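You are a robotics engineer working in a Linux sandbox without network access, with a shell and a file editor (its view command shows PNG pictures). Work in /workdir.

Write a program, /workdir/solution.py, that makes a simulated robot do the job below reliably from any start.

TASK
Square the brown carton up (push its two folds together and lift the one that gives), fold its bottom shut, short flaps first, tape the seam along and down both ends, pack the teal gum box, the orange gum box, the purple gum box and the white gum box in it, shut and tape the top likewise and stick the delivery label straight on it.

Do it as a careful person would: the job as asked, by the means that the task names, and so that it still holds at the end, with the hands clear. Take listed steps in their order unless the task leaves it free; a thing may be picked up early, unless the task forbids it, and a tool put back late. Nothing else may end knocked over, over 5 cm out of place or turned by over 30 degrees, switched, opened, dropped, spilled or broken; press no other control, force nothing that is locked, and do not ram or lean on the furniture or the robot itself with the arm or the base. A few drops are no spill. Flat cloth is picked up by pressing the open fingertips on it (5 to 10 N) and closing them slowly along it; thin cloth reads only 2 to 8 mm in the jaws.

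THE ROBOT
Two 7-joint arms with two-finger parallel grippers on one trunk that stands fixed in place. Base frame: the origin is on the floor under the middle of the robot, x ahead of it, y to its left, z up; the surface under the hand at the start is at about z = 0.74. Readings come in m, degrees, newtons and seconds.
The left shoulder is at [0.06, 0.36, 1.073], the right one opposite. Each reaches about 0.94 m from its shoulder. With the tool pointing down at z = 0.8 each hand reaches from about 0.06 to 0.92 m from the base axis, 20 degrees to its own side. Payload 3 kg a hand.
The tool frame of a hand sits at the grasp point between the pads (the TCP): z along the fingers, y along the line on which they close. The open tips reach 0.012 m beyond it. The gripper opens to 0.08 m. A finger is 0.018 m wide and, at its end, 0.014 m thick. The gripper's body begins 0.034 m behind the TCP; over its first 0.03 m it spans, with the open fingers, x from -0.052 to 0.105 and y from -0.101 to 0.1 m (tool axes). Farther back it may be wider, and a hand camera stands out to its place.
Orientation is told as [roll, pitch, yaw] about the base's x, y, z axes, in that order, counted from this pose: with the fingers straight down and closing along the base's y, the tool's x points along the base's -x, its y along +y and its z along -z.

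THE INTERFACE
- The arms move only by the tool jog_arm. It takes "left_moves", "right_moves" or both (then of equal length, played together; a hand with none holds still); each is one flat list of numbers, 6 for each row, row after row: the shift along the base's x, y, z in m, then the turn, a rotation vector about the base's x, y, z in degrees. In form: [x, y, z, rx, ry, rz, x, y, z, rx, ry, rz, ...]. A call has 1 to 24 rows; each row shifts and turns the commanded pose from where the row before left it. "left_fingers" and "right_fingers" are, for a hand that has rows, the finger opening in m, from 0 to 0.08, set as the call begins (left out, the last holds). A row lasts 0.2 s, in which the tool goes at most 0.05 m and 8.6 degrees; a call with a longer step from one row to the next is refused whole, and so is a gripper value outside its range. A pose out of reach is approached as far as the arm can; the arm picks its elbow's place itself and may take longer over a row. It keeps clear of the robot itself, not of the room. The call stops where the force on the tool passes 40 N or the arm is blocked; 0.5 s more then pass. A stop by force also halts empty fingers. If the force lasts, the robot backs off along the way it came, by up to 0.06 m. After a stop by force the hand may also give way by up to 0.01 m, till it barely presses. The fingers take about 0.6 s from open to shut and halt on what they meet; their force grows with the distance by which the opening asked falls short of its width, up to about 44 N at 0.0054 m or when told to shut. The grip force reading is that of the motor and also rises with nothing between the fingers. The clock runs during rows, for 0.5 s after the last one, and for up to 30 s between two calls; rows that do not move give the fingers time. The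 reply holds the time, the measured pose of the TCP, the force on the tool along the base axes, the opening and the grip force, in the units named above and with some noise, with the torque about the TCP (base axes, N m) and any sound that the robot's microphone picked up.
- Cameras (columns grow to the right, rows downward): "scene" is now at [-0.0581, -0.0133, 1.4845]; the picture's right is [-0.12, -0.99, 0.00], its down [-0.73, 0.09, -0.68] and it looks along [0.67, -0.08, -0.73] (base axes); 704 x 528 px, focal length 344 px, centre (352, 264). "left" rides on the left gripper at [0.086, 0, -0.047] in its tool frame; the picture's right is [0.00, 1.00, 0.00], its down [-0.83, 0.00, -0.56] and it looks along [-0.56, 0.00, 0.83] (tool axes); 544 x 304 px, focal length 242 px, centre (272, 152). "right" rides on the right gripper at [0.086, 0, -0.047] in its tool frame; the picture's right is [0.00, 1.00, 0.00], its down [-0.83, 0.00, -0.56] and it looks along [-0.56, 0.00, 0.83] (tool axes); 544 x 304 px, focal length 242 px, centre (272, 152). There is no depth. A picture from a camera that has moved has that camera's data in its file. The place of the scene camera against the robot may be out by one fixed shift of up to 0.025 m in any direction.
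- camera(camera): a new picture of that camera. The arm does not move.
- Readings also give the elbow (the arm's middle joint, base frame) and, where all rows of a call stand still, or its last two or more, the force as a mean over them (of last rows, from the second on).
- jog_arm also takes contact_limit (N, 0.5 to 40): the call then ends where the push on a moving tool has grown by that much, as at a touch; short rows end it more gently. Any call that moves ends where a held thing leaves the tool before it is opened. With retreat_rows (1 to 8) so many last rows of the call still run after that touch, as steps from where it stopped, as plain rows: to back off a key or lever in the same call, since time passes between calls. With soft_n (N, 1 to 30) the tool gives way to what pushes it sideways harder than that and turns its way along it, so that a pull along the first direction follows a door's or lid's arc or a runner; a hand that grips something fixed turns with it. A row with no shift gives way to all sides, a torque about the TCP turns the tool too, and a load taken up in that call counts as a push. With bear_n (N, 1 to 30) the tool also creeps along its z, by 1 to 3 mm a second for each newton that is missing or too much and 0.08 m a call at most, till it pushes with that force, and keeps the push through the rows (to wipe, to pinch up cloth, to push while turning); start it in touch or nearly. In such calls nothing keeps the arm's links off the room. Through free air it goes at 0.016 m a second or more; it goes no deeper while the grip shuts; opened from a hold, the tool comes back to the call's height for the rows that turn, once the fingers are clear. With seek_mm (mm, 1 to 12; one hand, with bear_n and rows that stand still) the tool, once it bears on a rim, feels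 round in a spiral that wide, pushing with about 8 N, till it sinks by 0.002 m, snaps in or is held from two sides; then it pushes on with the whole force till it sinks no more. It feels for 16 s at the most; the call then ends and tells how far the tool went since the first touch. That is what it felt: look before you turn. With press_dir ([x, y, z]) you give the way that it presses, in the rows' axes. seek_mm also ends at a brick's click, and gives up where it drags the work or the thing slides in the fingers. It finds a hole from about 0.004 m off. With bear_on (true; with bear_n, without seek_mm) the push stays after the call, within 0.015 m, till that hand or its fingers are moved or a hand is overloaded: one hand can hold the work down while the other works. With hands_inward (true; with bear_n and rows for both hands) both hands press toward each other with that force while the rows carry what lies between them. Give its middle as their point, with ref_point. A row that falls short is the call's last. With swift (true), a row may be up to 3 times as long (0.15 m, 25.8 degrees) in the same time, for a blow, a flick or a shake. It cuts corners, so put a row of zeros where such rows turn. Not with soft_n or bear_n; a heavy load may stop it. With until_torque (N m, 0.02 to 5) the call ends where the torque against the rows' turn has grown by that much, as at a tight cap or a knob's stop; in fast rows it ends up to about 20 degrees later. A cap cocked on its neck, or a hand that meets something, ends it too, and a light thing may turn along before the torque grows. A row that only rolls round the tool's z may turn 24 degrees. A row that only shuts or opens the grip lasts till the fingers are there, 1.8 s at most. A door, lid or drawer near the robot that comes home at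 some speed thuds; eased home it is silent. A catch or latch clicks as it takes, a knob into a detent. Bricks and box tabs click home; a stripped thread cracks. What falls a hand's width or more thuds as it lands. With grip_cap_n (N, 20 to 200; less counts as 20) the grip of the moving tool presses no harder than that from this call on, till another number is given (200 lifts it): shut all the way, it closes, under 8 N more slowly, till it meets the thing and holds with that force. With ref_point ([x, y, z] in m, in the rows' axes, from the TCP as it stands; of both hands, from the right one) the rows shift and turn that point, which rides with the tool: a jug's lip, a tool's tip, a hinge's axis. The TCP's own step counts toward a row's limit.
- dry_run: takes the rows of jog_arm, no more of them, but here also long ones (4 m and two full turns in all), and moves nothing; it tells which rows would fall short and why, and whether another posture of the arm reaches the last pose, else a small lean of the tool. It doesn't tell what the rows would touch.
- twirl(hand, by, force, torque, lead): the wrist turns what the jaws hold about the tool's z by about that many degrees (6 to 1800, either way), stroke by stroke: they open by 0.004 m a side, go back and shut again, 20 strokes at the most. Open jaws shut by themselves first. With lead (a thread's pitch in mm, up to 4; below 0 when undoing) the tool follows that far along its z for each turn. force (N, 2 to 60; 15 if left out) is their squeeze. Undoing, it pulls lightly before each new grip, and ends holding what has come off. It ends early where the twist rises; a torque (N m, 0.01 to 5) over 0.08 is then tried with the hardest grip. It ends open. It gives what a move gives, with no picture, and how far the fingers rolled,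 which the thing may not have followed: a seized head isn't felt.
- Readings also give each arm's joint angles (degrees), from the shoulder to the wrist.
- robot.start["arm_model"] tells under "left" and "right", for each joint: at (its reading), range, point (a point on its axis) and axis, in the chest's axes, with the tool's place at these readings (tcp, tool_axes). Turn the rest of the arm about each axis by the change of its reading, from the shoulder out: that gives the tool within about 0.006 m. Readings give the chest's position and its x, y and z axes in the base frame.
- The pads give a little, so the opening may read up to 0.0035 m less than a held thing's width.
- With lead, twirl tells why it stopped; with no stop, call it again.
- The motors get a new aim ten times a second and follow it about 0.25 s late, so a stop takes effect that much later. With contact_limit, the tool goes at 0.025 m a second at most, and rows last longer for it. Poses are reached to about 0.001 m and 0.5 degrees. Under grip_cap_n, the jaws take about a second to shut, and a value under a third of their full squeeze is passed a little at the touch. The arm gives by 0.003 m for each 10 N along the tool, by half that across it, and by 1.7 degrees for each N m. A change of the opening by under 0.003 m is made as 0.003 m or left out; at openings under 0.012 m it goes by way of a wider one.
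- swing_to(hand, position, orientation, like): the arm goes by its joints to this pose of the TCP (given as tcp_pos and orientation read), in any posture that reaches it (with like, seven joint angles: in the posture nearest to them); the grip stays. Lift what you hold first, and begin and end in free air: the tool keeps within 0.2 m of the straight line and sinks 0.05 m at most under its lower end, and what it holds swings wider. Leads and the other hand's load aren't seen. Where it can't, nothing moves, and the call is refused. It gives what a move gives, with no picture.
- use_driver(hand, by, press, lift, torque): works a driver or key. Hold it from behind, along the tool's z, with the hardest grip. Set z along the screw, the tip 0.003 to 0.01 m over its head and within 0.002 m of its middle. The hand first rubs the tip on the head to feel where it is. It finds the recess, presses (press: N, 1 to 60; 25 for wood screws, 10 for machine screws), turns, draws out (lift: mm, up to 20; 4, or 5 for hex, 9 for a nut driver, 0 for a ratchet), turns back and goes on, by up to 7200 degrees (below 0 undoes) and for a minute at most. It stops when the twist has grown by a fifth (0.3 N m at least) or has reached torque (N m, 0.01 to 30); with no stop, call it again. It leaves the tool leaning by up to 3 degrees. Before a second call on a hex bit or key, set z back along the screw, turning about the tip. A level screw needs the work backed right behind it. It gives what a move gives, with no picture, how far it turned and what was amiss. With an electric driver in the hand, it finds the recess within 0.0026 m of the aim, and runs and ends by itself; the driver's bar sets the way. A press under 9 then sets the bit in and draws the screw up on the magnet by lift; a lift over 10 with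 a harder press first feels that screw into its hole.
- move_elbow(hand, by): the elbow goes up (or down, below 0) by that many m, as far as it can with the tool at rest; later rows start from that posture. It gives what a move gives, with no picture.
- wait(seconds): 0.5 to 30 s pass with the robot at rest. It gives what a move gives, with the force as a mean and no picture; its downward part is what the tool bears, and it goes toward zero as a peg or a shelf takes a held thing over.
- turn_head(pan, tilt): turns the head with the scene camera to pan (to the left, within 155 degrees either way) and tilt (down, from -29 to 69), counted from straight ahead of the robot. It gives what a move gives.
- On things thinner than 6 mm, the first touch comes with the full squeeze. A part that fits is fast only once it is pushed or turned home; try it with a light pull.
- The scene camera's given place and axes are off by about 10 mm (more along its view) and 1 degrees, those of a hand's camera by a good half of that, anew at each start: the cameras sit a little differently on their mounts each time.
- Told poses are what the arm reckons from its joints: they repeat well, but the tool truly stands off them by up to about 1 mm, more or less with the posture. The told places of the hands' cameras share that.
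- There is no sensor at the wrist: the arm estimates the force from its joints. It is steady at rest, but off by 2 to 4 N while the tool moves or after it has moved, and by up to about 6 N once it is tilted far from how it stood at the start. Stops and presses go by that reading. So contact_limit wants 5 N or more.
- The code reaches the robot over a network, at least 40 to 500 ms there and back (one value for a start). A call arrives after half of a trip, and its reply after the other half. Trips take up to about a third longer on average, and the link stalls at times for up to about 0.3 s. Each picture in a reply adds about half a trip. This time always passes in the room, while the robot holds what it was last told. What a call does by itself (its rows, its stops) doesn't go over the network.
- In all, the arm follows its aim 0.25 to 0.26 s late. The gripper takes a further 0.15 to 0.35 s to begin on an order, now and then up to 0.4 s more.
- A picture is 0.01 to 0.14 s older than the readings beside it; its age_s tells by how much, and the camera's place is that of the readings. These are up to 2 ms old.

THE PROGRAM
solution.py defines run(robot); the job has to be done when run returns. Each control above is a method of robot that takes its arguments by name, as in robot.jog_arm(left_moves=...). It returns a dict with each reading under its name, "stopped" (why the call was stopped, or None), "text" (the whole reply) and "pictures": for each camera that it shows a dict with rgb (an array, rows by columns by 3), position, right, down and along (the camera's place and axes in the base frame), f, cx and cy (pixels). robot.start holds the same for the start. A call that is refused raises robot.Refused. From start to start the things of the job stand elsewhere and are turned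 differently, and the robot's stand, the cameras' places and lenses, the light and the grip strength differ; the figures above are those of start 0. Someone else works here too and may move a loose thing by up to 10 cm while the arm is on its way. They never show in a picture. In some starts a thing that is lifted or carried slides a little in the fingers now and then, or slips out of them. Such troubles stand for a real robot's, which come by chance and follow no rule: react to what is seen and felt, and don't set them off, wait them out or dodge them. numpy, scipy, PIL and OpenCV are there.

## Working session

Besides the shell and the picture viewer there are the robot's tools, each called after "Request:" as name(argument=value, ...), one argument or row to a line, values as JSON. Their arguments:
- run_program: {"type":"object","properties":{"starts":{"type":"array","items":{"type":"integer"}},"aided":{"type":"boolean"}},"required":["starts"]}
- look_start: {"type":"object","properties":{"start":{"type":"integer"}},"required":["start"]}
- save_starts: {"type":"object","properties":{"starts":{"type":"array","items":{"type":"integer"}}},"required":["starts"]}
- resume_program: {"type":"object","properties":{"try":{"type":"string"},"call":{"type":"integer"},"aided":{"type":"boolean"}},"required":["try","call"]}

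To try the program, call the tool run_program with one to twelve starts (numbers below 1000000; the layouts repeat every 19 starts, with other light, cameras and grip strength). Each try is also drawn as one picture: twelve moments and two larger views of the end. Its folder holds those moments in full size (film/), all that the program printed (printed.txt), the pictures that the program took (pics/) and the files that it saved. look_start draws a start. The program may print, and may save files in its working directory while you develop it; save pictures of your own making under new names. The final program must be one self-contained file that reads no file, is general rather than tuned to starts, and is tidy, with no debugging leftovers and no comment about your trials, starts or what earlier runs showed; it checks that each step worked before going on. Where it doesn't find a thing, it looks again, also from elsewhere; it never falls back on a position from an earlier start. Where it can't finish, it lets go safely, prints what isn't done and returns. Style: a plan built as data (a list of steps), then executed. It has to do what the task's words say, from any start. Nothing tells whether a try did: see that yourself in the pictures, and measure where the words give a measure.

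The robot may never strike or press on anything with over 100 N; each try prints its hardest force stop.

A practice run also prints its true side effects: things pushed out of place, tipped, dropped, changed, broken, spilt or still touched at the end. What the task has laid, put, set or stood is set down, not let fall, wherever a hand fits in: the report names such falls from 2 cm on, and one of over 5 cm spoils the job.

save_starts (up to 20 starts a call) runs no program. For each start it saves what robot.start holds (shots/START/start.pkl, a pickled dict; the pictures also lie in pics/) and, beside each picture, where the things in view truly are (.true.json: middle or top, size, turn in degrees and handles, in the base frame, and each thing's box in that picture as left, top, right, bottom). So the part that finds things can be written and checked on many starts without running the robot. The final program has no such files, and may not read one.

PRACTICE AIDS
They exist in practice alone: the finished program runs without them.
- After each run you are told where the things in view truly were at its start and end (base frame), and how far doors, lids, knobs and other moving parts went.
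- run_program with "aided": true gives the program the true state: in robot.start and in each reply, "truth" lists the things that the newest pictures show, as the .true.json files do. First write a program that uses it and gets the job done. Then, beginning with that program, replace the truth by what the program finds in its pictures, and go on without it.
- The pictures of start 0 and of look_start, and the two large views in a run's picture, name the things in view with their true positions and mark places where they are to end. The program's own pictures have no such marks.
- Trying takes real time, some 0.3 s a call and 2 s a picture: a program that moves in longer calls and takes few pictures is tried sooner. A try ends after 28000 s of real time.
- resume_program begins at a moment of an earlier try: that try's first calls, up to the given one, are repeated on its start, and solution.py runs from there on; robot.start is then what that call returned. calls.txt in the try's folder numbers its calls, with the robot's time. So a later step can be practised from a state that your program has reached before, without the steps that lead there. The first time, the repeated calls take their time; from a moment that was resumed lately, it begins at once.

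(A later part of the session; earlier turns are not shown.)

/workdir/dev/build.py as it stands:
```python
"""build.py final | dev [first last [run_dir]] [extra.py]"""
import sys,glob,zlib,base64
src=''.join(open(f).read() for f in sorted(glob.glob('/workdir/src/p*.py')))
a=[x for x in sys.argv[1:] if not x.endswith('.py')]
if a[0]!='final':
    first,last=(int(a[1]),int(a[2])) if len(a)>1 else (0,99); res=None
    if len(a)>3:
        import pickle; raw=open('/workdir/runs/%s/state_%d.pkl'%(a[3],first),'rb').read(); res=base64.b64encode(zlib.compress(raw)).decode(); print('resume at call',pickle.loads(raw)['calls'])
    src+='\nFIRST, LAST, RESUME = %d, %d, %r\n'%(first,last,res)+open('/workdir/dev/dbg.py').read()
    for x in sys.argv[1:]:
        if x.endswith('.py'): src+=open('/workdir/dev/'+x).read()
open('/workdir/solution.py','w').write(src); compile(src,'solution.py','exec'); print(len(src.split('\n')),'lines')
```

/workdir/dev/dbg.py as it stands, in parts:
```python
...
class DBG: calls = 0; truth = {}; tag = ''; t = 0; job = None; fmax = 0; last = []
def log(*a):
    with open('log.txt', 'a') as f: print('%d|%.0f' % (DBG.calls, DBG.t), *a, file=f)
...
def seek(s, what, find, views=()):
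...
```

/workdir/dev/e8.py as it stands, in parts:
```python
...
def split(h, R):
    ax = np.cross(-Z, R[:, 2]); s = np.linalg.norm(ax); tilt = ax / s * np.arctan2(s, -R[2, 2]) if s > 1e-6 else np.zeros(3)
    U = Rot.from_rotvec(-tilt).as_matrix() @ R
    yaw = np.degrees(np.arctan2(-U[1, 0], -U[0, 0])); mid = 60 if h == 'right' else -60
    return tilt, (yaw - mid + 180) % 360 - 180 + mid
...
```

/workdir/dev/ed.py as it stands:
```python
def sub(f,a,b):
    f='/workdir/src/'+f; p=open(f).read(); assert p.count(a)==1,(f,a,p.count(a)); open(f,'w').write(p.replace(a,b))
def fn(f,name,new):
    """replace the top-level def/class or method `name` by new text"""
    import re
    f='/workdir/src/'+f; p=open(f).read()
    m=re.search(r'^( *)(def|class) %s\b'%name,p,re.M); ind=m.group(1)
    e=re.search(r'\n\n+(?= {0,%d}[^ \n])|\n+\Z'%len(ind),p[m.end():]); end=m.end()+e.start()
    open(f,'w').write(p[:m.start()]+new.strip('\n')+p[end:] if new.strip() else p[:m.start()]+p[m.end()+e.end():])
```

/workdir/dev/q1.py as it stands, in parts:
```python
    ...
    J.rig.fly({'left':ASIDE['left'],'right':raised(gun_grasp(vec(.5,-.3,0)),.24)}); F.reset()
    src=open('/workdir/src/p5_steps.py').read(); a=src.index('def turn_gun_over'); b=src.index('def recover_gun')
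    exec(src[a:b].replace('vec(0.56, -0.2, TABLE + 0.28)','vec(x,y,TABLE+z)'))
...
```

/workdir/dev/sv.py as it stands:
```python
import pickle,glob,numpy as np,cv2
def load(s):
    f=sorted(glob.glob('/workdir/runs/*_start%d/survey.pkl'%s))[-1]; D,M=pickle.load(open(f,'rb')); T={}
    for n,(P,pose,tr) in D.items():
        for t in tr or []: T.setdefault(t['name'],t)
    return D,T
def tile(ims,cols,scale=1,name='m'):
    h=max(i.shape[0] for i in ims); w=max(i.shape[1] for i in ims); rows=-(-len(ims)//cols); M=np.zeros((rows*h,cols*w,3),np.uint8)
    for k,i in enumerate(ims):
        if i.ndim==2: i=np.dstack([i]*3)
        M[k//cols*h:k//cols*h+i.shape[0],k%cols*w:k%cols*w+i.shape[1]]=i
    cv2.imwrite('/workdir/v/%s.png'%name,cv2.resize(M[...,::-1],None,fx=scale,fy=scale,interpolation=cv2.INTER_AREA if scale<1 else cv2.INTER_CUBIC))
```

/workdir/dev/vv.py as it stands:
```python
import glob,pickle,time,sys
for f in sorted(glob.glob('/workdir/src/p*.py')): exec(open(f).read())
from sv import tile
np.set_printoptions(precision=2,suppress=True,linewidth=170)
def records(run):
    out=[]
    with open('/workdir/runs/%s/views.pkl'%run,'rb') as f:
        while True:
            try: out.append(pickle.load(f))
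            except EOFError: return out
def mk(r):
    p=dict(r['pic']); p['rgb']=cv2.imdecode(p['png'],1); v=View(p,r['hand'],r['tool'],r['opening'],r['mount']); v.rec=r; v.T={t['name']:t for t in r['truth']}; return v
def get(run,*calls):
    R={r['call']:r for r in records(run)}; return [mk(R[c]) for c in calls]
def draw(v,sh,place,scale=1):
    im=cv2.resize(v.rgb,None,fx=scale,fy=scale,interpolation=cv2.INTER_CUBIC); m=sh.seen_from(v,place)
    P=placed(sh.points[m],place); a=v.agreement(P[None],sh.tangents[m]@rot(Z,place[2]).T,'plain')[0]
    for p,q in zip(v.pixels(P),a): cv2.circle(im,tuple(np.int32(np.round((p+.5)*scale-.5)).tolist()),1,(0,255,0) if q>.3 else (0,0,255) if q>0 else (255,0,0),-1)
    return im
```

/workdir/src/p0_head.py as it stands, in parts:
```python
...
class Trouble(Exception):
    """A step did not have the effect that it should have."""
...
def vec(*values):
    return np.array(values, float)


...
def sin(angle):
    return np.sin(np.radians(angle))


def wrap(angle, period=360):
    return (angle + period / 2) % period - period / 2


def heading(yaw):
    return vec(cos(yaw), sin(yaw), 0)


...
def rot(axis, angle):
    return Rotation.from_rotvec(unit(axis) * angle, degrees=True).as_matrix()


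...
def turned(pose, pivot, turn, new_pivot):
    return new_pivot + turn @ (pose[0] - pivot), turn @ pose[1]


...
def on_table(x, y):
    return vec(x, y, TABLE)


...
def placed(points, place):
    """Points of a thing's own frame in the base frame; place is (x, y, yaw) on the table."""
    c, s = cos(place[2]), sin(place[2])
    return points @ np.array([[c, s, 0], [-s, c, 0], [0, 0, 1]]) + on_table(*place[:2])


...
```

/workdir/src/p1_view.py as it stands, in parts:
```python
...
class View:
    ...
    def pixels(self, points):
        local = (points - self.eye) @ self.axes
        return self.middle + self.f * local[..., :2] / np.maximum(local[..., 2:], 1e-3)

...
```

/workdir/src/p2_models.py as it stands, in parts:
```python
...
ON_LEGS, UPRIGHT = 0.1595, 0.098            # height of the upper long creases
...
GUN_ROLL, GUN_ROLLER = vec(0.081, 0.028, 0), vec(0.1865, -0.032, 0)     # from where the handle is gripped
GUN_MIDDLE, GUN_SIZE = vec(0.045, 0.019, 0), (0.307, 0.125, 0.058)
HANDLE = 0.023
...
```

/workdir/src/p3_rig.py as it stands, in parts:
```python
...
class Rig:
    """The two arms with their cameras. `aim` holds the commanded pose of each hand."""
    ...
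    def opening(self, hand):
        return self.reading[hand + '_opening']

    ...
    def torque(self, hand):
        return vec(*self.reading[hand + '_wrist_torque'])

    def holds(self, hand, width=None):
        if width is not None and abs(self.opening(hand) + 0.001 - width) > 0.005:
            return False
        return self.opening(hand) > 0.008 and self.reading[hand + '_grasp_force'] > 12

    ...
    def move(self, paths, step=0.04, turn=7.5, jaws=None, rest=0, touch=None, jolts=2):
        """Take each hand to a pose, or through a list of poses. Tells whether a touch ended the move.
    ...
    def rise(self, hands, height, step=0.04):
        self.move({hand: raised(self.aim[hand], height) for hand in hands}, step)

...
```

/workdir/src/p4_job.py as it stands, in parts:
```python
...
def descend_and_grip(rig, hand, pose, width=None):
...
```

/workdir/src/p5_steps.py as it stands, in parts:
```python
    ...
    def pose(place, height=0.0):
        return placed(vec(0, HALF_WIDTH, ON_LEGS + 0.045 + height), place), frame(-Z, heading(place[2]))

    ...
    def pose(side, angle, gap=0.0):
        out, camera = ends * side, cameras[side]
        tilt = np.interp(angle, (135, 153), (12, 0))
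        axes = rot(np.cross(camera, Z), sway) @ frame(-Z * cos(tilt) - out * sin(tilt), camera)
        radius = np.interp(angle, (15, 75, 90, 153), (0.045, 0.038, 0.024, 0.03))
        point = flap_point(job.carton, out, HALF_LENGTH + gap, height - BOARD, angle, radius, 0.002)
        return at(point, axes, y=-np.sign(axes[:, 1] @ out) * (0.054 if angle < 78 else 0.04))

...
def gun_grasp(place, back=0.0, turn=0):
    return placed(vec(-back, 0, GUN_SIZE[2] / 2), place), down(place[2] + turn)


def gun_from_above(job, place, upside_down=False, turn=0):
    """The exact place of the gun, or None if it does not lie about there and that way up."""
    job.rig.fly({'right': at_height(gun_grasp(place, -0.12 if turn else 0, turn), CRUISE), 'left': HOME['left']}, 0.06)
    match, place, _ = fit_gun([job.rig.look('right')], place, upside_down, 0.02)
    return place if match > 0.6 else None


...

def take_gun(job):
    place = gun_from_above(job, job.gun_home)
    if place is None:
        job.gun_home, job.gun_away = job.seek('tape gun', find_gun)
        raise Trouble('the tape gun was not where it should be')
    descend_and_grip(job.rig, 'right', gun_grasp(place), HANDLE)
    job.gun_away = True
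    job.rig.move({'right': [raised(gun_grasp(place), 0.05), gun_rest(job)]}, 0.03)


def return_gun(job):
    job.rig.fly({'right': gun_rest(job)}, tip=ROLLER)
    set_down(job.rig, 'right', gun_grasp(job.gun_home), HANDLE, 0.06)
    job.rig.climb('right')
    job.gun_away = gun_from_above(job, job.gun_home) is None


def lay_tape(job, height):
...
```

View /workdir/runs/050_start33/film.png

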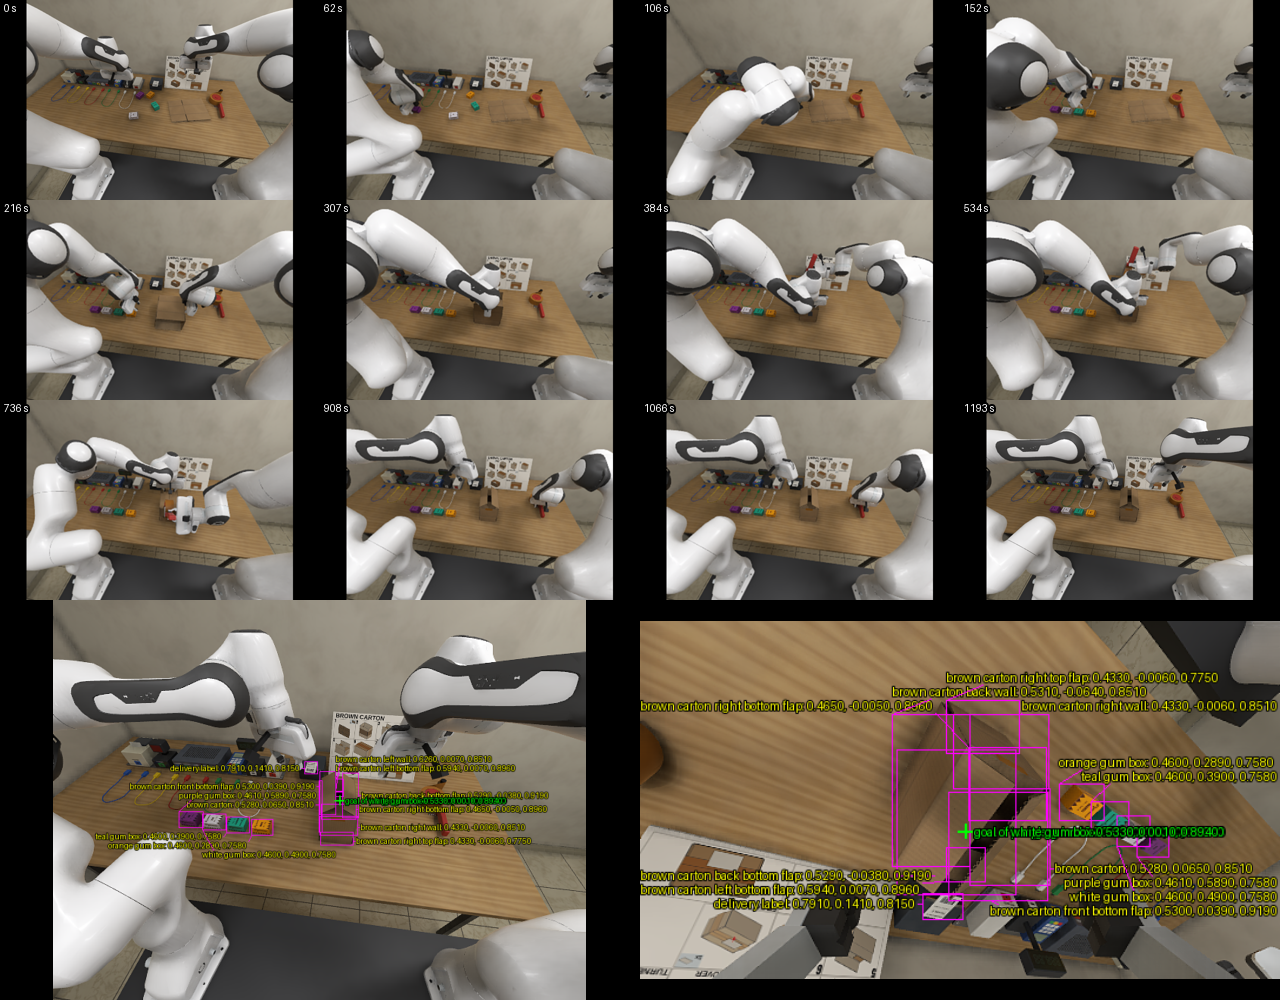

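```bash
cd /workdir/dev; cat > x7.py <<'EOF'
_play = Rig.play
def gunstate(rig):
    r = rig.robot.r.camera(camera='right'); t = next((t for t in r.get('truth') or [] if 'gun' in t['name']), None)
    if t is None: return 'unseen'
    P, A = rig.pose('right'); c = (np.array(t['centre']) - P) @ A * 1e3; h = (np.array(t['handles'][0]) - P) @ A * 1e3; d = c - h
    return 'c%s droop %.1f twist %.1f' % (np.round(c).astype(int).tolist(), np.degrees(np.arctan2(d[2], -d[0])), np.degrees(np.arctan2(d[1], -d[0])) - 11.3)
def play(s, rows, options):
    stop = _play(s, rows, options)
    if s.holds('right') and 'right' in rows:
        log('G', np.int32(np.round(s.pose('right')[0] * 1e3)).tolist(), 'F', np.round(s.reading['right_contact_force']), 'T', np.round(s.torque('right'), 2).tolist(), 'w%.1f' % (s.opening('right') * 1e3), gunstate(s))
    return stop
Rig.play = play
ATTEMPTS = 1
EOF
python3 build.py dev 8 9 050_start33 x7.py
```

```text
resume at call 147
1811 lines
```

Request:
resume_program(
  try="050_start33",
  call=147,
  aided=true,
)

```text
start 33: the program ran to its end; ended at 520 s after 100 calls; force stops 0; side effects: none; picture: runs/051_start33/film.png
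truly, at the start (base frame, m): brown carton middle [0.556, -0.103, 0.742], turned -78.0 degrees; teal gum box middle [0.56, 0.111, 0.758], turned -51.0 degrees; brown carton inside top [0.515, -0.112, 0.806], turned -78.0 degrees; orange gum box middle [0.689, 0.175, 0.758], turned 62.0 degrees; purple gum box middle [0.672, 0.269, 0.758], turned 65.0 degrees; white gum box middle [0.44, 0.262, 0.758], turned 14.0 degrees; delivery label middle [0.791, 0.141, 0.815], turned -92.0 degrees; white lead middle [0.591, 0.38, 0.743]; brown carton back top flap middle [0.661, -0.209, 0.75], turned to 0.0 degrees (shut 90.0, open 0.0); brown carton front top flap middle [0.634, -0.087, 0.742], turned to 0.0 degrees (shut 90.0, open 0.0); brown carton left top flap middle [0.624, -0.055, 0.748], turned to 0.0 degrees (shut 90.0, open 0.0); brown carton back wall middle [0.582, -0.225, 0.75], turned to 178.0 degrees (shut 90.0, open 0.0); white plug middle [0.709, 0.332, 0.746], turned -90.0 degrees; brown carton left wall middle [0.549, -0.071, 0.748], turned to 2.0 degrees (shut 90.0, open 0.0); white plug middle [0.709, 0.428, 0.746], turned -90.0 degrees; carton leaflet middle [0.925, -0.15, 0.873], turned -90.0 degrees
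truly, at the end (base frame, m): brown carton middle [0.525, 0.067, 0.851], turned -175.0 degrees; teal gum box middle [0.46, 0.39, 0.758], turned 180.0 degrees; brown carton inside top [0.53, 0.003, 0.894], turned -175.0 degrees; orange gum box middle [0.46, 0.289, 0.758], turned 0.0 degrees; purple gum box middle [0.461, 0.589, 0.758], turned 0.0 degrees; white gum box middle [0.46, 0.49, 0.758], turned 0.0 degrees; delivery label middle [0.791, 0.141, 0.815], turned -92.0 degrees; brown carton front bottom flap middle [0.527, 0.041, 0.919], turned to 53.2 degrees (shut 90.0, open 0.0); brown carton back bottom flap middle [0.526, -0.036, 0.919], turned to 53.1 degrees (shut 90.0, open 0.0); brown carton right bottom flap middle [0.462, -0.004, 0.896], turned to 90.4 degrees (shut 90.0, open 0.0); brown carton back wall middle [0.528, -0.062, 0.851], turned to 93.1 degrees (shut 90.0, open 0.0); brown carton right wall middle [0.43, -0.005, 0.851], turned to 86.9 degrees (shut 90.0, open 0.0); brown carton left bottom flap middle [0.591, 0.009, 0.896], turned to 90.1 degrees (shut 90.0, open 0.0); brown carton left wall middle [0.623, 0.01, 0.851], turned to 86.9 degrees (shut 90.0, open 0.0); brown carton right top flap middle [0.43, -0.005, 0.775], turned to -0.0 degrees (shut 90.0, open 0.0); brown carton front top flap middle [0.525, 0.066, 0.771], turned to 1.3 degrees (shut 90.0, open 0.0)
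truly, parts that move: brown carton back top flap turns from 90 (shut) to 0 (open) degrees: 0 at the start, 0 to 1 on the way, 0.5 at the end; brown carton front top flap turns from 90 (shut) to 0 (open) degrees: 0 at the start, -0.6 to 2 on the way, 1.3 at the end; brown carton left top flap turns from 90 (shut) to 0 (open) degrees: 0 at the start, 0 to 0 on the way, 0 at the end; brown carton back wall turns from 90 (shut) to 0 (open) degrees: 178 at the start, 45 to 178 on the way, 93.1 at the end; brown carton left wall turns from 90 (shut) to 0 (open) degrees: 2 at the start, 2 to 135 on the way, 86.9 at the end; brown carton left bottom flap turns from 90 (shut) to 0 (open) degrees: 0 at the start, 0 to 150.5 on the way, 90.1 at the end; brown carton front bottom flap turns from 90 (shut) to 0 (open) degrees: 0 at the start, -1.2 to 90.5 on the way, 53.2 at the end; brown carton back bottom flap turns from 90 (shut) to 0 (open) degrees: 0 at the start, 0 to 90.4 on the way, 53.1 at the end
Not done: tape the bottom
```

```bash
cd /workdir/runs; grep " G " 051_start33/log.txt | sed -E 's/\|[0-9]+ G//; s/, /,/g; s/\. +/,/g; s/\.\]/]/'
```

```text
154 [619,-432,769] F [-2,0,3] T [0.45,-0.09,0.16] w22.0 c[-45,17,0] droop 0.1 twist -0.7
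155 [498,-432,839] F [ 0,-1,-4] T [0.08,0.24,0.0] w22.0 c[-43,17,11] droop 13.8 twist -1.0
159 [688,-226,1065] F [-1,-3,-6] T [0.2,-0.12,0.09] w22.0 c[-44,17,11] droop 13.8 twist -0.9
160 [706,15,1037] F [-1,-3,-7] T [0.49,-0.03,-0.08] w22.0 c[-44,16,12] droop 13.8 twist -0.5
161 [691,15,1037] F [-2,-3,-6] T [0.39,-0.02,-0.11] w22.0 c[-44,18,11] droop 13.8 twist -0.6
162 [687,14,1037] F [-1,-1,-8] T [0.55,0.0,-0.01] w22.0 c[-44,17,11] droop 13.8 twist -0.6
163 [684,14,1038] F [ 1,-2,-7] T [0.48,-0.43,-0.14] w22.0 c[-44,17,11] droop 13.8 twist -0.3
164 [682,13,1038] F [ 1,-2,-8] T [0.55,-0.47,-0.28] w22.0 c[-43,17,12] droop 14.5 twist -0.4
165 [682,14,1039] F [ 2,-1,-7] T [0.47,-0.62,-0.21] w22.0 c[-44,18,11] droop 13.8 twist 0.0
166 [662,12,1103] F [-1,-4,-6] T [0.26,0.06,-0.01] w22.0 c[-44,17,11] droop 13.2 twist -0.7
167 [663,12,1103] F [-2,-3,-6] T [0.27,0.07,0.0] w22.0 c[-44,17,11] droop 13.2 twist -0.7
168 [662,12,1101] F [-1,-4,-6] T [0.31,0.01,0.1] w22.0 c[-44,17,11] droop 13.2 twist -0.7
169 [663,12,1097] F [-1,-4,-5] T [0.24,0.04,0.1] w22.0 c[-44,18,10] droop 13.2 twist -0.7
170 [662,12,1095] F [-0,-3,-4] T [0.33,0.13,0.15] w22.0 c[-45,17,12] droop 13.7 twist -0.5
171 [663,12,1094] F [-0,-4,2] T [0.38,0.33,0.07] w22.0 c[-44,17,12] droop 14.1 twist -0.9
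172 [663,12,1094] F [-0,-4,3] T [0.4,0.34,0.06] w22.0 c[-44,17,11] droop 13.4 twist -0.9
173 [663,12,1094] F [-0,-4,5] T [0.41,0.43,0.09] w22.0 c[-44,17,11] droop 13.4 twist -0.9
174 [630,10,1094] F [-1,-4,4] T [0.67,0.4,-0.09] w22.0 c[-44,17,11] droop 13.8 twist -0.5
176 [507,1,1098] F [-1,-2,2] T [0.87,0.13,-0.01] w22.0 c[-43,17,15] droop 18.4 twist -0.5
181 [451,-4,1095] F [-3,-3,2] T [0.28,0.47,0.11] w22.0 c[-42,18,4] droop 4.2 twist -0.6
182 [419,-6,1089] F [-0,-3,-4] T [0.27,0.07,0.11] w22.0 c[-42,17,4] droop 4.8 twist -1.0
183 [298,-15,1044] F [-3,-2,-6] T [0.21,0.26,-0.11] w22.0 c[-42,16,4] droop 4.6 twist -1.0
184 [298,-15,1044] F [-2,-2,-6] T [0.24,0.26,0.0] w22.0 c[-42,17,4] droop 4.6 twist -1.0
192 [300,-15,1036] F [-2,-3,-7] T [0.45,0.26,-0.05] w22.0 c[-42,18,4] droop 4.7 twist -0.6
193 [304,-15,1036] F [-1,-3,-7] T [0.43,0.24,0.07] w22.0 c[-43,17,4] droop 4.7 twist -1.1
194 [307,-14,1036] F [-3,-2,-6] T [0.38,0.59,0.22] w22.0 c[-43,17,4] droop 4.6 twist -0.9
195 [308,-14,1036] F [-3,-3,-6] T [0.42,0.62,0.13] w22.0 c[-43,17,4] droop 4.6 twist -1.3
196 [309,-14,1036] F [-4,-2,-6] T [0.46,0.65,0.16] w22.0 c[-43,17,4] droop 4.6 twist -1.5
197 [314,-13,996] F [-3,-2,-5] T [0.25,0.56,0.08] w22.7 c[-44,15,4] droop 4.1 twist -3.8
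198 [349,-10,1022] F [-9,-4,-1] T [0.37,0.49,-0.08] w23.0 c[-43,14,3] droop 3.9 twist -5.1
199 [324,-13,1018] F [-1,-2,-6] T [0.53,0.21,0.09] w22.7 c[-44,15,3] droop 3.6 twist -4.1
200 [357,-135,1064] F [ 0,-3,-6] T [0.43,0.15,0.08] w22.0 c[-43,17,4] droop 3.9 twist -1.2
201 [544,-236,1080] F [-0,-2,-6] T [0.49,0.08,0.02] w22.0 c[-43,17,3] droop 3.6 twist -0.9
202 [498,-432,839] F [ 0,1,-4] T [-0.03,0.15,-0.06] w22.0 c[-43,17,5] droop 6.1 twist -0.7
203 [618,-433,799] F [-1,0,-4] T [0.17,0.02,-0.07] w22.0 c[-44,18,6] droop 6.2 twist -0.5
204 [619,-432,770] F [ 0,-1,0] T [0.03,-0.41,-0.06] w22.0 c[-44,17,1] droop 1.0 twist -1.1
```

```bash
cd /workdir/dev; cat > e_tmp.py <<'EOF'
from ed import *
fn('p5_steps.py','take_gun','''
def take_gun(job):
    """Grip the gun and raise it upright with its nose on the bench; lifted level, it would sag in the fingers."""
    place = gun_from_above(job, job.gun_home)
    if place is None:
        job.gun_home, job.gun_away = job.seek('tape gun', find_gun)
        raise Trouble('the tape gun was not where it should be')
    descend_and_grip(job.rig, 'right', gun_grasp(place), HANDLE)
    job.gun_away = True
    nose, path = placed(GUN_NOSE, place), []
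    for f in np.arange(1, 13) / 12:
        yaw = wrap(job.work[2] - 90 - place[2]) * f
        turn = rot(Z, yaw) @ rot(heading(place[2] + 90), 75 * f ** 1.5)
        path.append(turned(gun_grasp(place), nose, turn, nose + (on_table(0.58, -0.38) - nose) * sin(90 * f)))
    job.rig.move({'right': path}, 0.025)
    job.rig.rise(['right'], 0.06)
''')
sub('p2_models.py',"GUN_MIDDLE, GUN_SIZE = vec(0.045, 0.019, 0), (0.307, 0.125, 0.058)","GUN_MIDDLE, GUN_NOSE, GUN_SIZE = vec(0.045, 0.019, 0), vec(0.198, -0.032, 0), (0.307, 0.125, 0.058)")
EOF
python3 e_tmp.py; python3 o2.py '[0,1,4,9,11,14]' 8 | grep tape
cat >> dbg.py <<'EOF'
_cov = coverage
def coverage(views, colour, points):
    r = _cov(views, colour, points)
    if colour == 'tape' and len(points) < 100: DBG.cov.append(r)
    return r
DBG.cov = []
_it = is_taped
def is_taped(*a):
    DBG.cov = []; r = _it(*a)
    if DBG.cov: log('   TAPE', np.round(np.array(DBG.cov) * 100).astype(int).tolist())
    return r
EOF
sed -i 's/LABEL|DROP/LABEL|DROP|TAPE/; s/|moved|/|/; s/SCAN|//; s/|!|/|! |/' S; sed -i 's/grep -E \(".*"\) \$d\/log.txt/grep -E \1 $d\/log.txt | grep -v "stop:"/' S; cat S; python3 build.py dev 8 9 050_start33 x7.py
```

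```text
8 tape the bott  err   0 tab   63 arms   44 obst   40 | L j4:20 j6 28 | R j4:6 j6 24
8 tape the bott  err   0 tab   63 arms   44 obst  206 | L j4:20 j6 28 | R j4:5 j6 20
8 tape the bott  err   0 tab   63 arms   44 obst  117 | L j4:20 j6 28 | R j4:6 j6 25
8 tape the bott  err   0 tab   63 arms   44 obst  184 | L j4:20 j6 28 | R j4:6 j6 22
8 tape the bott  err   0 tab   63 arms   44 obst  172 | L j4:20 j6 28 | R j4:6 j6 22
8 tape the bott  err   0 tab   63 arms   44 obst   76 | L j4:20 j6 28 | R j4:6 j6 22
#!/bin/bash
# summary of the last batch (or $1): only unusual lines
cd /workdir/runs; n=${1:-$(ls | tail -1 | cut -c1-3)}; date +%T
for d in ${n}_*; do echo "## $d"; grep -E "TROUBLE|REFUSED|force |! |\*|Trace|Error|END|LABEL|DROP|TAPE" $d/log.txt | grep -v "stop:" | sed -E 's/; the commanded.*//; s/, /,/g; s/ \| C\[.*//' | cut -c1-${2:-150}; done
resume at call 147
1829 lines
```

Request:
resume_program(
  try="050_start33",
  call=147,
  aided=true,
)

```text
start 33: the program ran to its end; ended at 523 s after 99 calls; force stops 0; side effects: none; picture: runs/052_start33/film.png
truly, at the start (base frame, m): brown carton middle [0.556, -0.103, 0.742], turned -78.0 degrees; teal gum box middle [0.56, 0.111, 0.758], turned -51.0 degrees; brown carton inside top [0.515, -0.112, 0.806], turned -78.0 degrees; orange gum box middle [0.689, 0.175, 0.758], turned 62.0 degrees; purple gum box middle [0.672, 0.269, 0.758], turned 65.0 degrees; white gum box middle [0.44, 0.262, 0.758], turned 14.0 degrees; delivery label middle [0.791, 0.141, 0.815], turned -92.0 degrees; white lead middle [0.591, 0.38, 0.743]; brown carton back top flap middle [0.661, -0.209, 0.75], turned to 0.0 degrees (shut 90.0, open 0.0); brown carton front top flap middle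 [0.634, -0.087, 0.742], turned to 0.0 degrees (shut 90.0, open 0.0); brown carton left top flap middle [0.624, -0.055, 0.748], turned to 0.0 degrees (shut 90.0, open 0.0); brown carton back wall middle [0.582, -0.225, 0.75], turned to 178.0 degrees (shut 90.0, open 0.0); white plug middle [0.709, 0.332, 0.746], turned -90.0 degrees; brown carton left wall middle [0.549, -0.071, 0.748], turned to 2.0 degrees (shut 90.0, open 0.0); white plug middle [0.709, 0.428, 0.746], turned -90.0 degrees; carton leaflet middle [0.925, -0.15, 0.873], turned -90.0 degrees
truly, at the end (base frame, m): brown carton middle [0.525, 0.066, 0.851], turned -175.0 degrees; teal gum box middle [0.46, 0.39, 0.758], turned 180.0 degrees; brown carton inside top [0.531, 0.002, 0.894], turned -175.0 degrees; orange gum box middle [0.46, 0.289, 0.758], turned 0.0 degrees; purple gum box middle [0.461, 0.589, 0.758], turned 0.0 degrees; white gum box middle [0.46, 0.49, 0.758], turned 0.0 degrees; delivery label middle [0.791, 0.141, 0.815], turned -92.0 degrees; brown carton left bottom flap middle [0.592, 0.009, 0.896], turned to 90.1 degrees (shut 90.0, open 0.0); brown carton right bottom flap middle [0.463, -0.005, 0.896], turned to 90.3 degrees (shut 90.0, open 0.0); brown carton front bottom flap middle [0.528, 0.034, 0.899], turned to 90.4 degrees (shut 90.0, open 0.0); brown carton left wall middle [0.624, 0.01, 0.851], turned to 86.9 degrees (shut 90.0, open 0.0); brown carton right wall middle [0.431, -0.006, 0.851], turned to 86.9 degrees (shut 90.0, open 0.0); brown carton back bottom flap middle [0.527, -0.031, 0.899], turned to 90.3 degrees (shut 90.0, open 0.0); brown carton back wall middle [0.53, -0.063, 0.851], turned to 93.1 degrees (shut 90.0, open 0.0); brown carton left top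 flap middle [0.624, 0.01, 0.775], turned to 0.0 degrees (shut 90.0, open 0.0); brown carton right top flap middle [0.431, -0.006, 0.775], turned to -0.0 degrees (shut 90.0, open 0.0)
truly, parts that move: brown carton back top flap turns from 90 (shut) to 0 (open) degrees: 0 at the start, 0 to 1.2 on the way, 1.2 at the end; brown carton front top flap turns from 90 (shut) to 0 (open) degrees: 0 at the start, -0.7 to 1.2 on the way, -0 at the end; brown carton left top flap turns from 90 (shut) to 0 (open) degrees: 0 at the start, 0 to 0 on the way, 0 at the end; brown carton back wall turns from 90 (shut) to 0 (open) degrees: 178 at the start, 93.1 to 178 on the way, 93.1 at the end; brown carton left wall turns from 90 (shut) to 0 (open) degrees: 2 at the start, 2 to 86.9 on the way, 86.9 at the end; brown carton front bottom flap turns from 90 (shut) to 0 (open) degrees: 48.3 at the start, 48.3 to 90.4 on the way, 90.4 at the end; brown carton back bottom flap turns from 90 (shut) to 0 (open) degrees: 49.3 at the start, 49.3 to 90.4 on the way, 90.3 at the end; brown carton right bottom flap turns from 90 (shut) to 0 (open) degrees: 90.4 at the start, 90.3 to 90.4 on the way, 90.3 at the end
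Not done: tape the bottom
```

```bash
cd /workdir/runs; cat > ../dev/G <<'EOF'
#!/bin/bash
cd /workdir/runs; d=${1:-$(ls | tail -1)}; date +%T; grep -E " G |TAPE|TROUBLE|sight|Error" $d/log.txt | sed -E 's/\|[0-9]+ G//; s/, /,/g; s/\. +/,/g; s/\.\]/]/; s/droop /d/; s/twist /t/' | cut -c1-150
EOF
chmod +x ../dev/G; ../dev/G
```

```text
20:01:04
149|0    sight bottom taped 0.52  bottom shut 0.60 [525.7,2.0,4.3] | C[0.525,0.066,0.851] y-175.0 t90 bbf=49 bw=93 fbf=48 lbf=90 lw=87 rbf=90 rw=87
154 [619,-431,769] F [-1,0,0] T [0.01,-0.44,0.1] w22.0 c[-45,17,0] d-0.1 t-0.9
155 [610,-354,939] F [ 1,-2,-6] T [0.56,0.12,0.22] w22.0 c[-45,17,0] d0.5 t-1.3
156 [610,-354,998] F [-0,-3,-6] T [0.51,-0.01,0.08] w22.0 c[-44,18,0] d0.2 t-0.6
160 [688,-226,1065] F [-2,-3,-6] T [0.45,-0.09,-0.07] w22.0 c[-45,18,0] d-0.2 t-0.3
161 [705,16,1038] F [-0,-3,-5] T [0.4,-0.05,0.03] w22.0 c[-45,17,0] d-0.1 t-0.9
162 [690,14,1037] F [-0,-3,-7] T [0.52,0.03,0.06] w22.0 c[-45,17,0] d-0.1 t-0.9
163 [686,14,1038] F [-0,-3,-6] T [0.38,0.08,0.15] w22.0 c[-45,17,-1] d-0.1 t-0.8
164 [682,13,1038] F [ 1,-3,-5] T [0.31,0.02,0.2] w22.0 c[-45,18,0] d0.5 t-0.9
165 [679,13,1038] F [ 5,-3,-7] T [0.44,-0.65,0.29] w22.0 c[-45,18,1] d0.6 t-0.3
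166 [660,12,1104] F [-0,-2,-5] T [0.34,0.12,0.19] w22.0 c[-46,18,0] d0.0 t-0.8
167 [660,12,1104] F [-0,-2,-5] T [0.32,0.1,0.16] w22.0 c[-46,18,0] d0.0 t-0.8
168 [660,12,1100] F [-1,-2,-6] T [0.38,0.07,0.1] w22.0 c[-45,17,0] d0.0 t-1.4
169 [660,12,1098] F [-0,-2,-6] T [0.48,0.06,0.16] w22.0 c[-46,17,0] d0.0 t-0.8
170 [660,12,1097] F [ 0,-2,1] T [0.42,0.23,0.13] w22.0 c[-46,17,0] d0.1 t-1.2
171 [660,12,1097] F [ 1,-2,4] T [0.37,0.29,0.14] w22.0 c[-46,17,0] d0.1 t-1.1
172 [628,10,1096] F [ 2,-3,2] T [0.49,0.19,0.27] w22.0 c[-45,17,0] d0.0 t-1.1
174 [504,2,1102] F [ 0,-1,7] T [0.53,0.0,0.12] w22.0 c[-45,17,0] d-0.1 t-1.0
180 [448,-3,1102] F [ 0,-3,6] T [0.34,-0.01,0.08] w22.0 c[-45,18,0] d-0.1 t-0.7
181 [416,-6,1093] F [ 0,-3,-7] T [0.53,0.0,-0.02] w22.0 c[-45,17,0] d0.0 t-0.8
182 [295,-15,1048] F [-0,-4,-5] T [0.35,0.17,0.1] w22.0 c[-45,17,0] d-0.4 t-1.3
183 [295,-15,1048] F [ 0,-4,-5] T [0.34,0.19,0.09] w22.0 c[-45,17,0] d-0.4 t-1.3
190 [297,-14,1040] F [-0,-3,-7] T [0.42,0.35,0.14] w22.0 c[-46,17,0] d0.2 t-0.9
191 [301,-15,1040] F [ 0,-2,-6] T [0.31,0.34,0.21] w22.0 c[-45,17,0] d-0.4 t-1.0
192 [304,-15,1040] F [-2,-3,-6] T [0.26,0.63,0.06] w22.0 c[-45,17,0] d0.3 t-0.9
193 [305,-15,1040] F [-3,-2,-5] T [0.3,0.68,0.03] w22.0 c[-46,17,0] d0.1 t-1.3
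194 [306,-15,1040] F [-4,-2,-5] T [0.3,0.72,0.0] w22.3 c[-46,16,1] d0.3 t-2.1
195 [311,-14,1000] F [-4,-3,-6] T [0.33,0.51,0.0] w23.0 c[-46,15,0] d-0.3 t-3.9
196 [348,-11,1025] F [-6,-2,-3] T [0.28,0.49,-0.09] w23.0 c[-46,14,-1] d-0.6 t-4.3
197 [322,-13,1022] F [-1,-3,-6] T [0.38,0.1,-0.02] w23.0 c[-47,14,-1] d-0.5 t-4.3
198 [354,-136,1063] F [-2,-3,-7] T [0.47,0.2,-0.05] w22.0 c[-47,17,-1] d-0.6 t-1.2
199 [543,-237,1080] F [-1,-2,-6] T [0.49,0.13,0.0] w22.0 c[-46,18,-1] d-0.2 t-0.6
200 [498,-432,839] F [-0,-0,-5] T [0.09,0.11,-0.04] w22.0 c[-44,17,15] d18.6 t-0.0
201 [618,-432,798] F [-2,-1,-2] T [0.13,-0.29,0.01] w22.0 c[-46,18,7] d8.4 t-0.6
202 [619,-433,770] F [-0,0,-0] T [0.06,-0.44,-0.07] w22.0 c[-47,17,1] d-0.1 t-0.6
209|515    sight bottom taped 0.53 [527.0,2.1,4.8] bottom shut 0.40  | C[0.525,0.066,0.851] y-175.0 t90 bbf=90 bw=93 fbf=90 lbf=90 lw=87 rbf=90 rw=87
212|521    TAPE [100,100,100,0,39]
```

```bash
cd /workdir/dev; cat > q4.py <<'EOF'
exec(open('vv.py').read())
ims=[]
for run in sys.argv[1:]:
    run,*c=run.split(':'); R=records(run); R=[r for r in R if r['call'] in eval(c[0])] if c else R[-2:]
    for r in R:
        v=mk(r); h=ON_LEGS if r['tag']==8 else UPRIGHT; p=v.pixels(placed(vec(0.1 if r['hand']=='left' else -0.1,0,h-0.02),r['carton'])); x,y=np.int32(p).clip((90,70),(454,234))
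        ims.append(cv2.resize(v.rgb[y-70:y+70,x-90:x+90],None,fx=2.5,fy=2.5,interpolation=cv2.INTER_CUBIC))
tile(ims,2)
EOF
python3 q4.py 052_start33 '050_start28:(413,414,517,518)'
```

```text
(no output)
```

View /workdir/v/m.png

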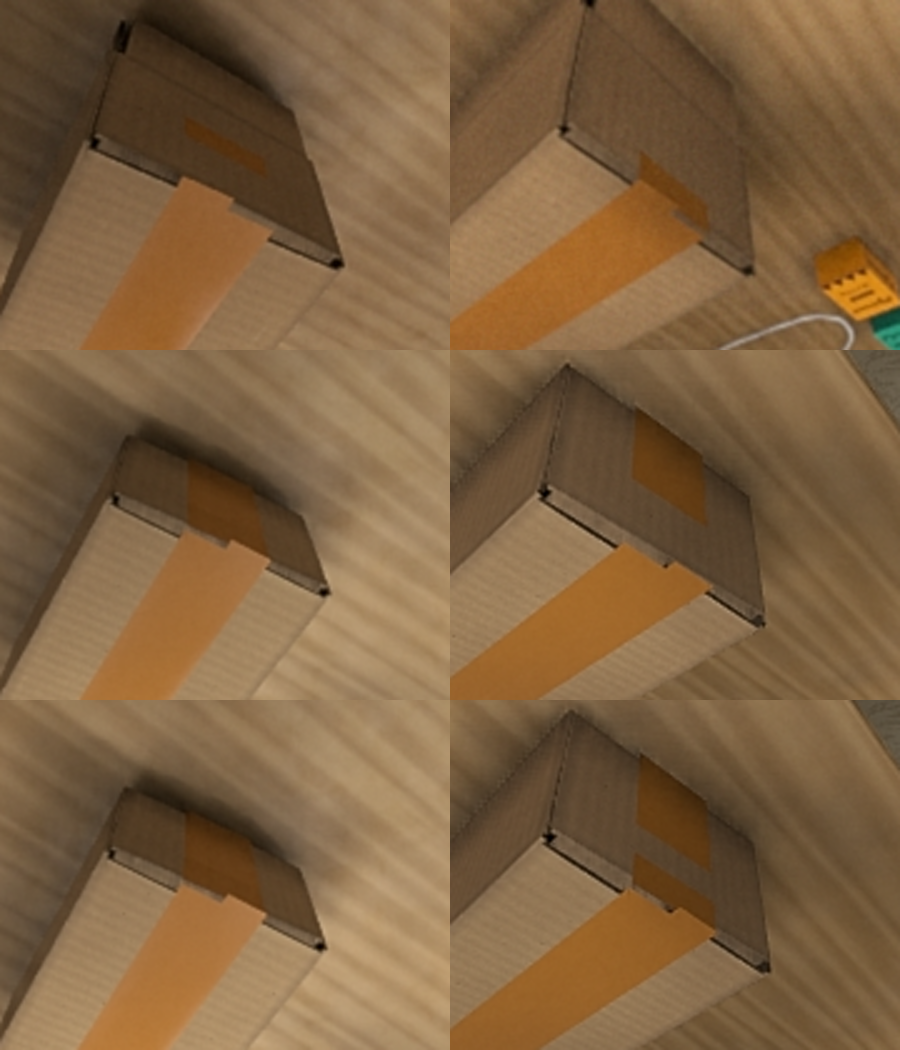

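```bash
cd /workdir/dev; cat r18.py | head -50; grep -h "sound" ../runs/05*/log.txt | sed -E 's/^[0-9|]+//' | sort | uniq -c | sort -rn | head; awk '$1>20 && $1<40' ../runs/050_start33/trace.txt | grep -o "| l.*g[0-9]* j6=[0-9]* |" | grep -o "w.* g[0-9]*" | sort | uniq -c | sort -rn | head -4
```

```text
WORK = A(0.522, -0.083, 0.74); U = dirn(20)
def run(robot):
    b = Bot(robot); c = WORK; d = -U; H = 0.1615; w = np.cross(Z, U)
    g = lambda *a: G(c, d, H, *a)
    def st(tag, L, pic=None, step=0.006):
        b.go(right=[g(*a) for a in L], step=step, turn=4, hold=3); gshow(b, d, tag)
        if pic: truth(b, ('left', 'scene'), pic)
    for s in (0.111, 0.107, 0.104, 0.101): st('s %.3f' % s, [(s, -0.008, 52)])
    st('f', [(0.101, -0.03, 52)])
    st('g', [(0.101, -0.055, 52)])
    for l in (46, 42, 38, 34, 30):
        st('l %d' % l, [(0.101 + max(0, 42 - l)*0.0002, -0.055, l)])
    st('h', [(0.12, -0.055, 30)])
    b.go(left=up(b.cmd['left'], 0.06)); fly(b, left=cam_pose(c + w*0.16 - U*0.19 + Z*0.15, c - U*0.10 + Z*0.12), lf=0.08)
    st('h', [(0.13, -0.052, 40)], 'a')
    st('i', [(0.16, -0.052, 52)], 'b')
    fly(b, left=cam_pose(c + w*0.14 + U*0.0 + Z*0.36, c + Z*0.16, up=w)); truth(b, ('left',), 'c')
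    fly(b, left=cam_pose(c + w*0.10 + U*0.19 + Z*0.27, c + U*0.1 + Z*0.14, up=w)); truth(b, ('left',), 'd')
      9 w67.0 g0
      7 w44.3 g24
      1 w44.3 g23
```

```bash
cd /workdir/runs; grep -l "st('f', \[(0.101, -0.03, 52)\])" */solution.py; for f in $(grep -l "st('f', \[(0.101, -0.03, 52)\])" */solution.py); do d=$(dirname $f); ls $d $d/pics; cat $d/log.txt | cut -c1-160 | head -30; done
```

```text
029_start12/solution.py
029_start12:
a_left.pkl
a_left.png
a_scene.pkl
a_scene.png
b_left.pkl
b_left.png
b_scene.pkl
b_scene.png
c_left.pkl
c_left.png
calls.txt
d_left.pkl
d_left.png
film
film.png
log.txt
pics
printed.txt
solution.py

029_start12/pics:
177_left.json
177_left.png
178_scene.json
178_scene.png
180_left.json
180_left.png
181_scene.json
181_scene.png
183_left.json
183_left.png
187_left.json
187_left.png
s 0.111 t=209 Fd=-0.2 Fz=-1.1 tq=-0.14 w=22.0 | lF=[-4, -1, 26]
s 0.107 t=211 Fd=1.6 Fz=-1.1 tq=-0.33 w=22.0 | lF=[-4, -1, 24]
s 0.104 t=212 Fd=3.8 Fz=-0.7 tq=-0.58 w=22.0 | lF=[-2, 0, 25]
s 0.101 t=214 Fd=5.6 Fz=0.2 tq=-0.76 w=22.0 | lF=[-2, 0, 25]
f t=216 Fd=2.5 Fz=0.3 tq=-0.72 w=22.0 | lF=[-2, 0, 24]
g t=218 Fd=2.5 Fz=0.2 tq=-0.75 w=22.0 | lF=[-2, 0, 24]
l 46 t=220 Fd=0.1 Fz=-3.4 tq=-0.51 w=22.0 | lF=[-1, 0, 23]
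l 42 t=222 Fd=2.7 Fz=-1.8 tq=-0.42 w=22.0 | lF=[-1, 0, 22]
l 38 t=223 Fd=4.2 Fz=-2.0 tq=-0.67 w=22.0 | lF=[0, 1, 22]
l 34 t=225 Fd=5.2 Fz=-1.1 tq=-0.60 w=22.0 | lF=[0, 1, 22]
l 30 t=227 Fd=9.4 Fz=3.7 tq=-0.66 w=22.0 | lF=[-1, 0, 21]
h t=229 Fd=-3.7 Fz=-1.8 tq=-0.03 w=22.0 | lF=[-2, 0, 21]
h t=237 Fd=-2.9 Fz=-1.6 tq=-0.12 w=22.0 | lF=[0, 1, 0]
   T a C[0.505, -0.032, 0.851] yaw -155.0 tilt 90 bbf=90.1 fbf=90.2 ftf=-0.5 i[0.533, -0.09, 0.894] yaw -155.0 tilt None rbf=90.4 rtf=0.0 rw=86.9
i t=241 Fd=-2.5 Fz=-0.4 tq=-0.23 w=22.0 | lF=[-2, 0, 0]
   T b C[0.505, -0.032, 0.851] yaw -155.0 tilt 90 bbf=90.1 fbf=90.2 ftf=-0.5 i[0.533, -0.09, 0.894] yaw -155.0 tilt None rtf=0.0 rw=86.9
   T c C[0.505, -0.032, 0.851] yaw -155.0 tilt 90 bbf=90.1 bw=93.1 fbf=90.2 ftf=-0.5 i[0.533, -0.09, 0.894] yaw -155.0 tilt None lbf=90.7 lw=86.9 rbf=90.4 rw=86
   T d C[0.505, -0.032, 0.851] yaw -155.0 tilt 90 bbf=90.1 bw=93.1 fbf=90.2 ftf=-0.5 i[0.533, -0.09, 0.894] yaw -155.0 tilt None lbf=90.7 ltf=-0.0 lw=86.9 rw=86
```

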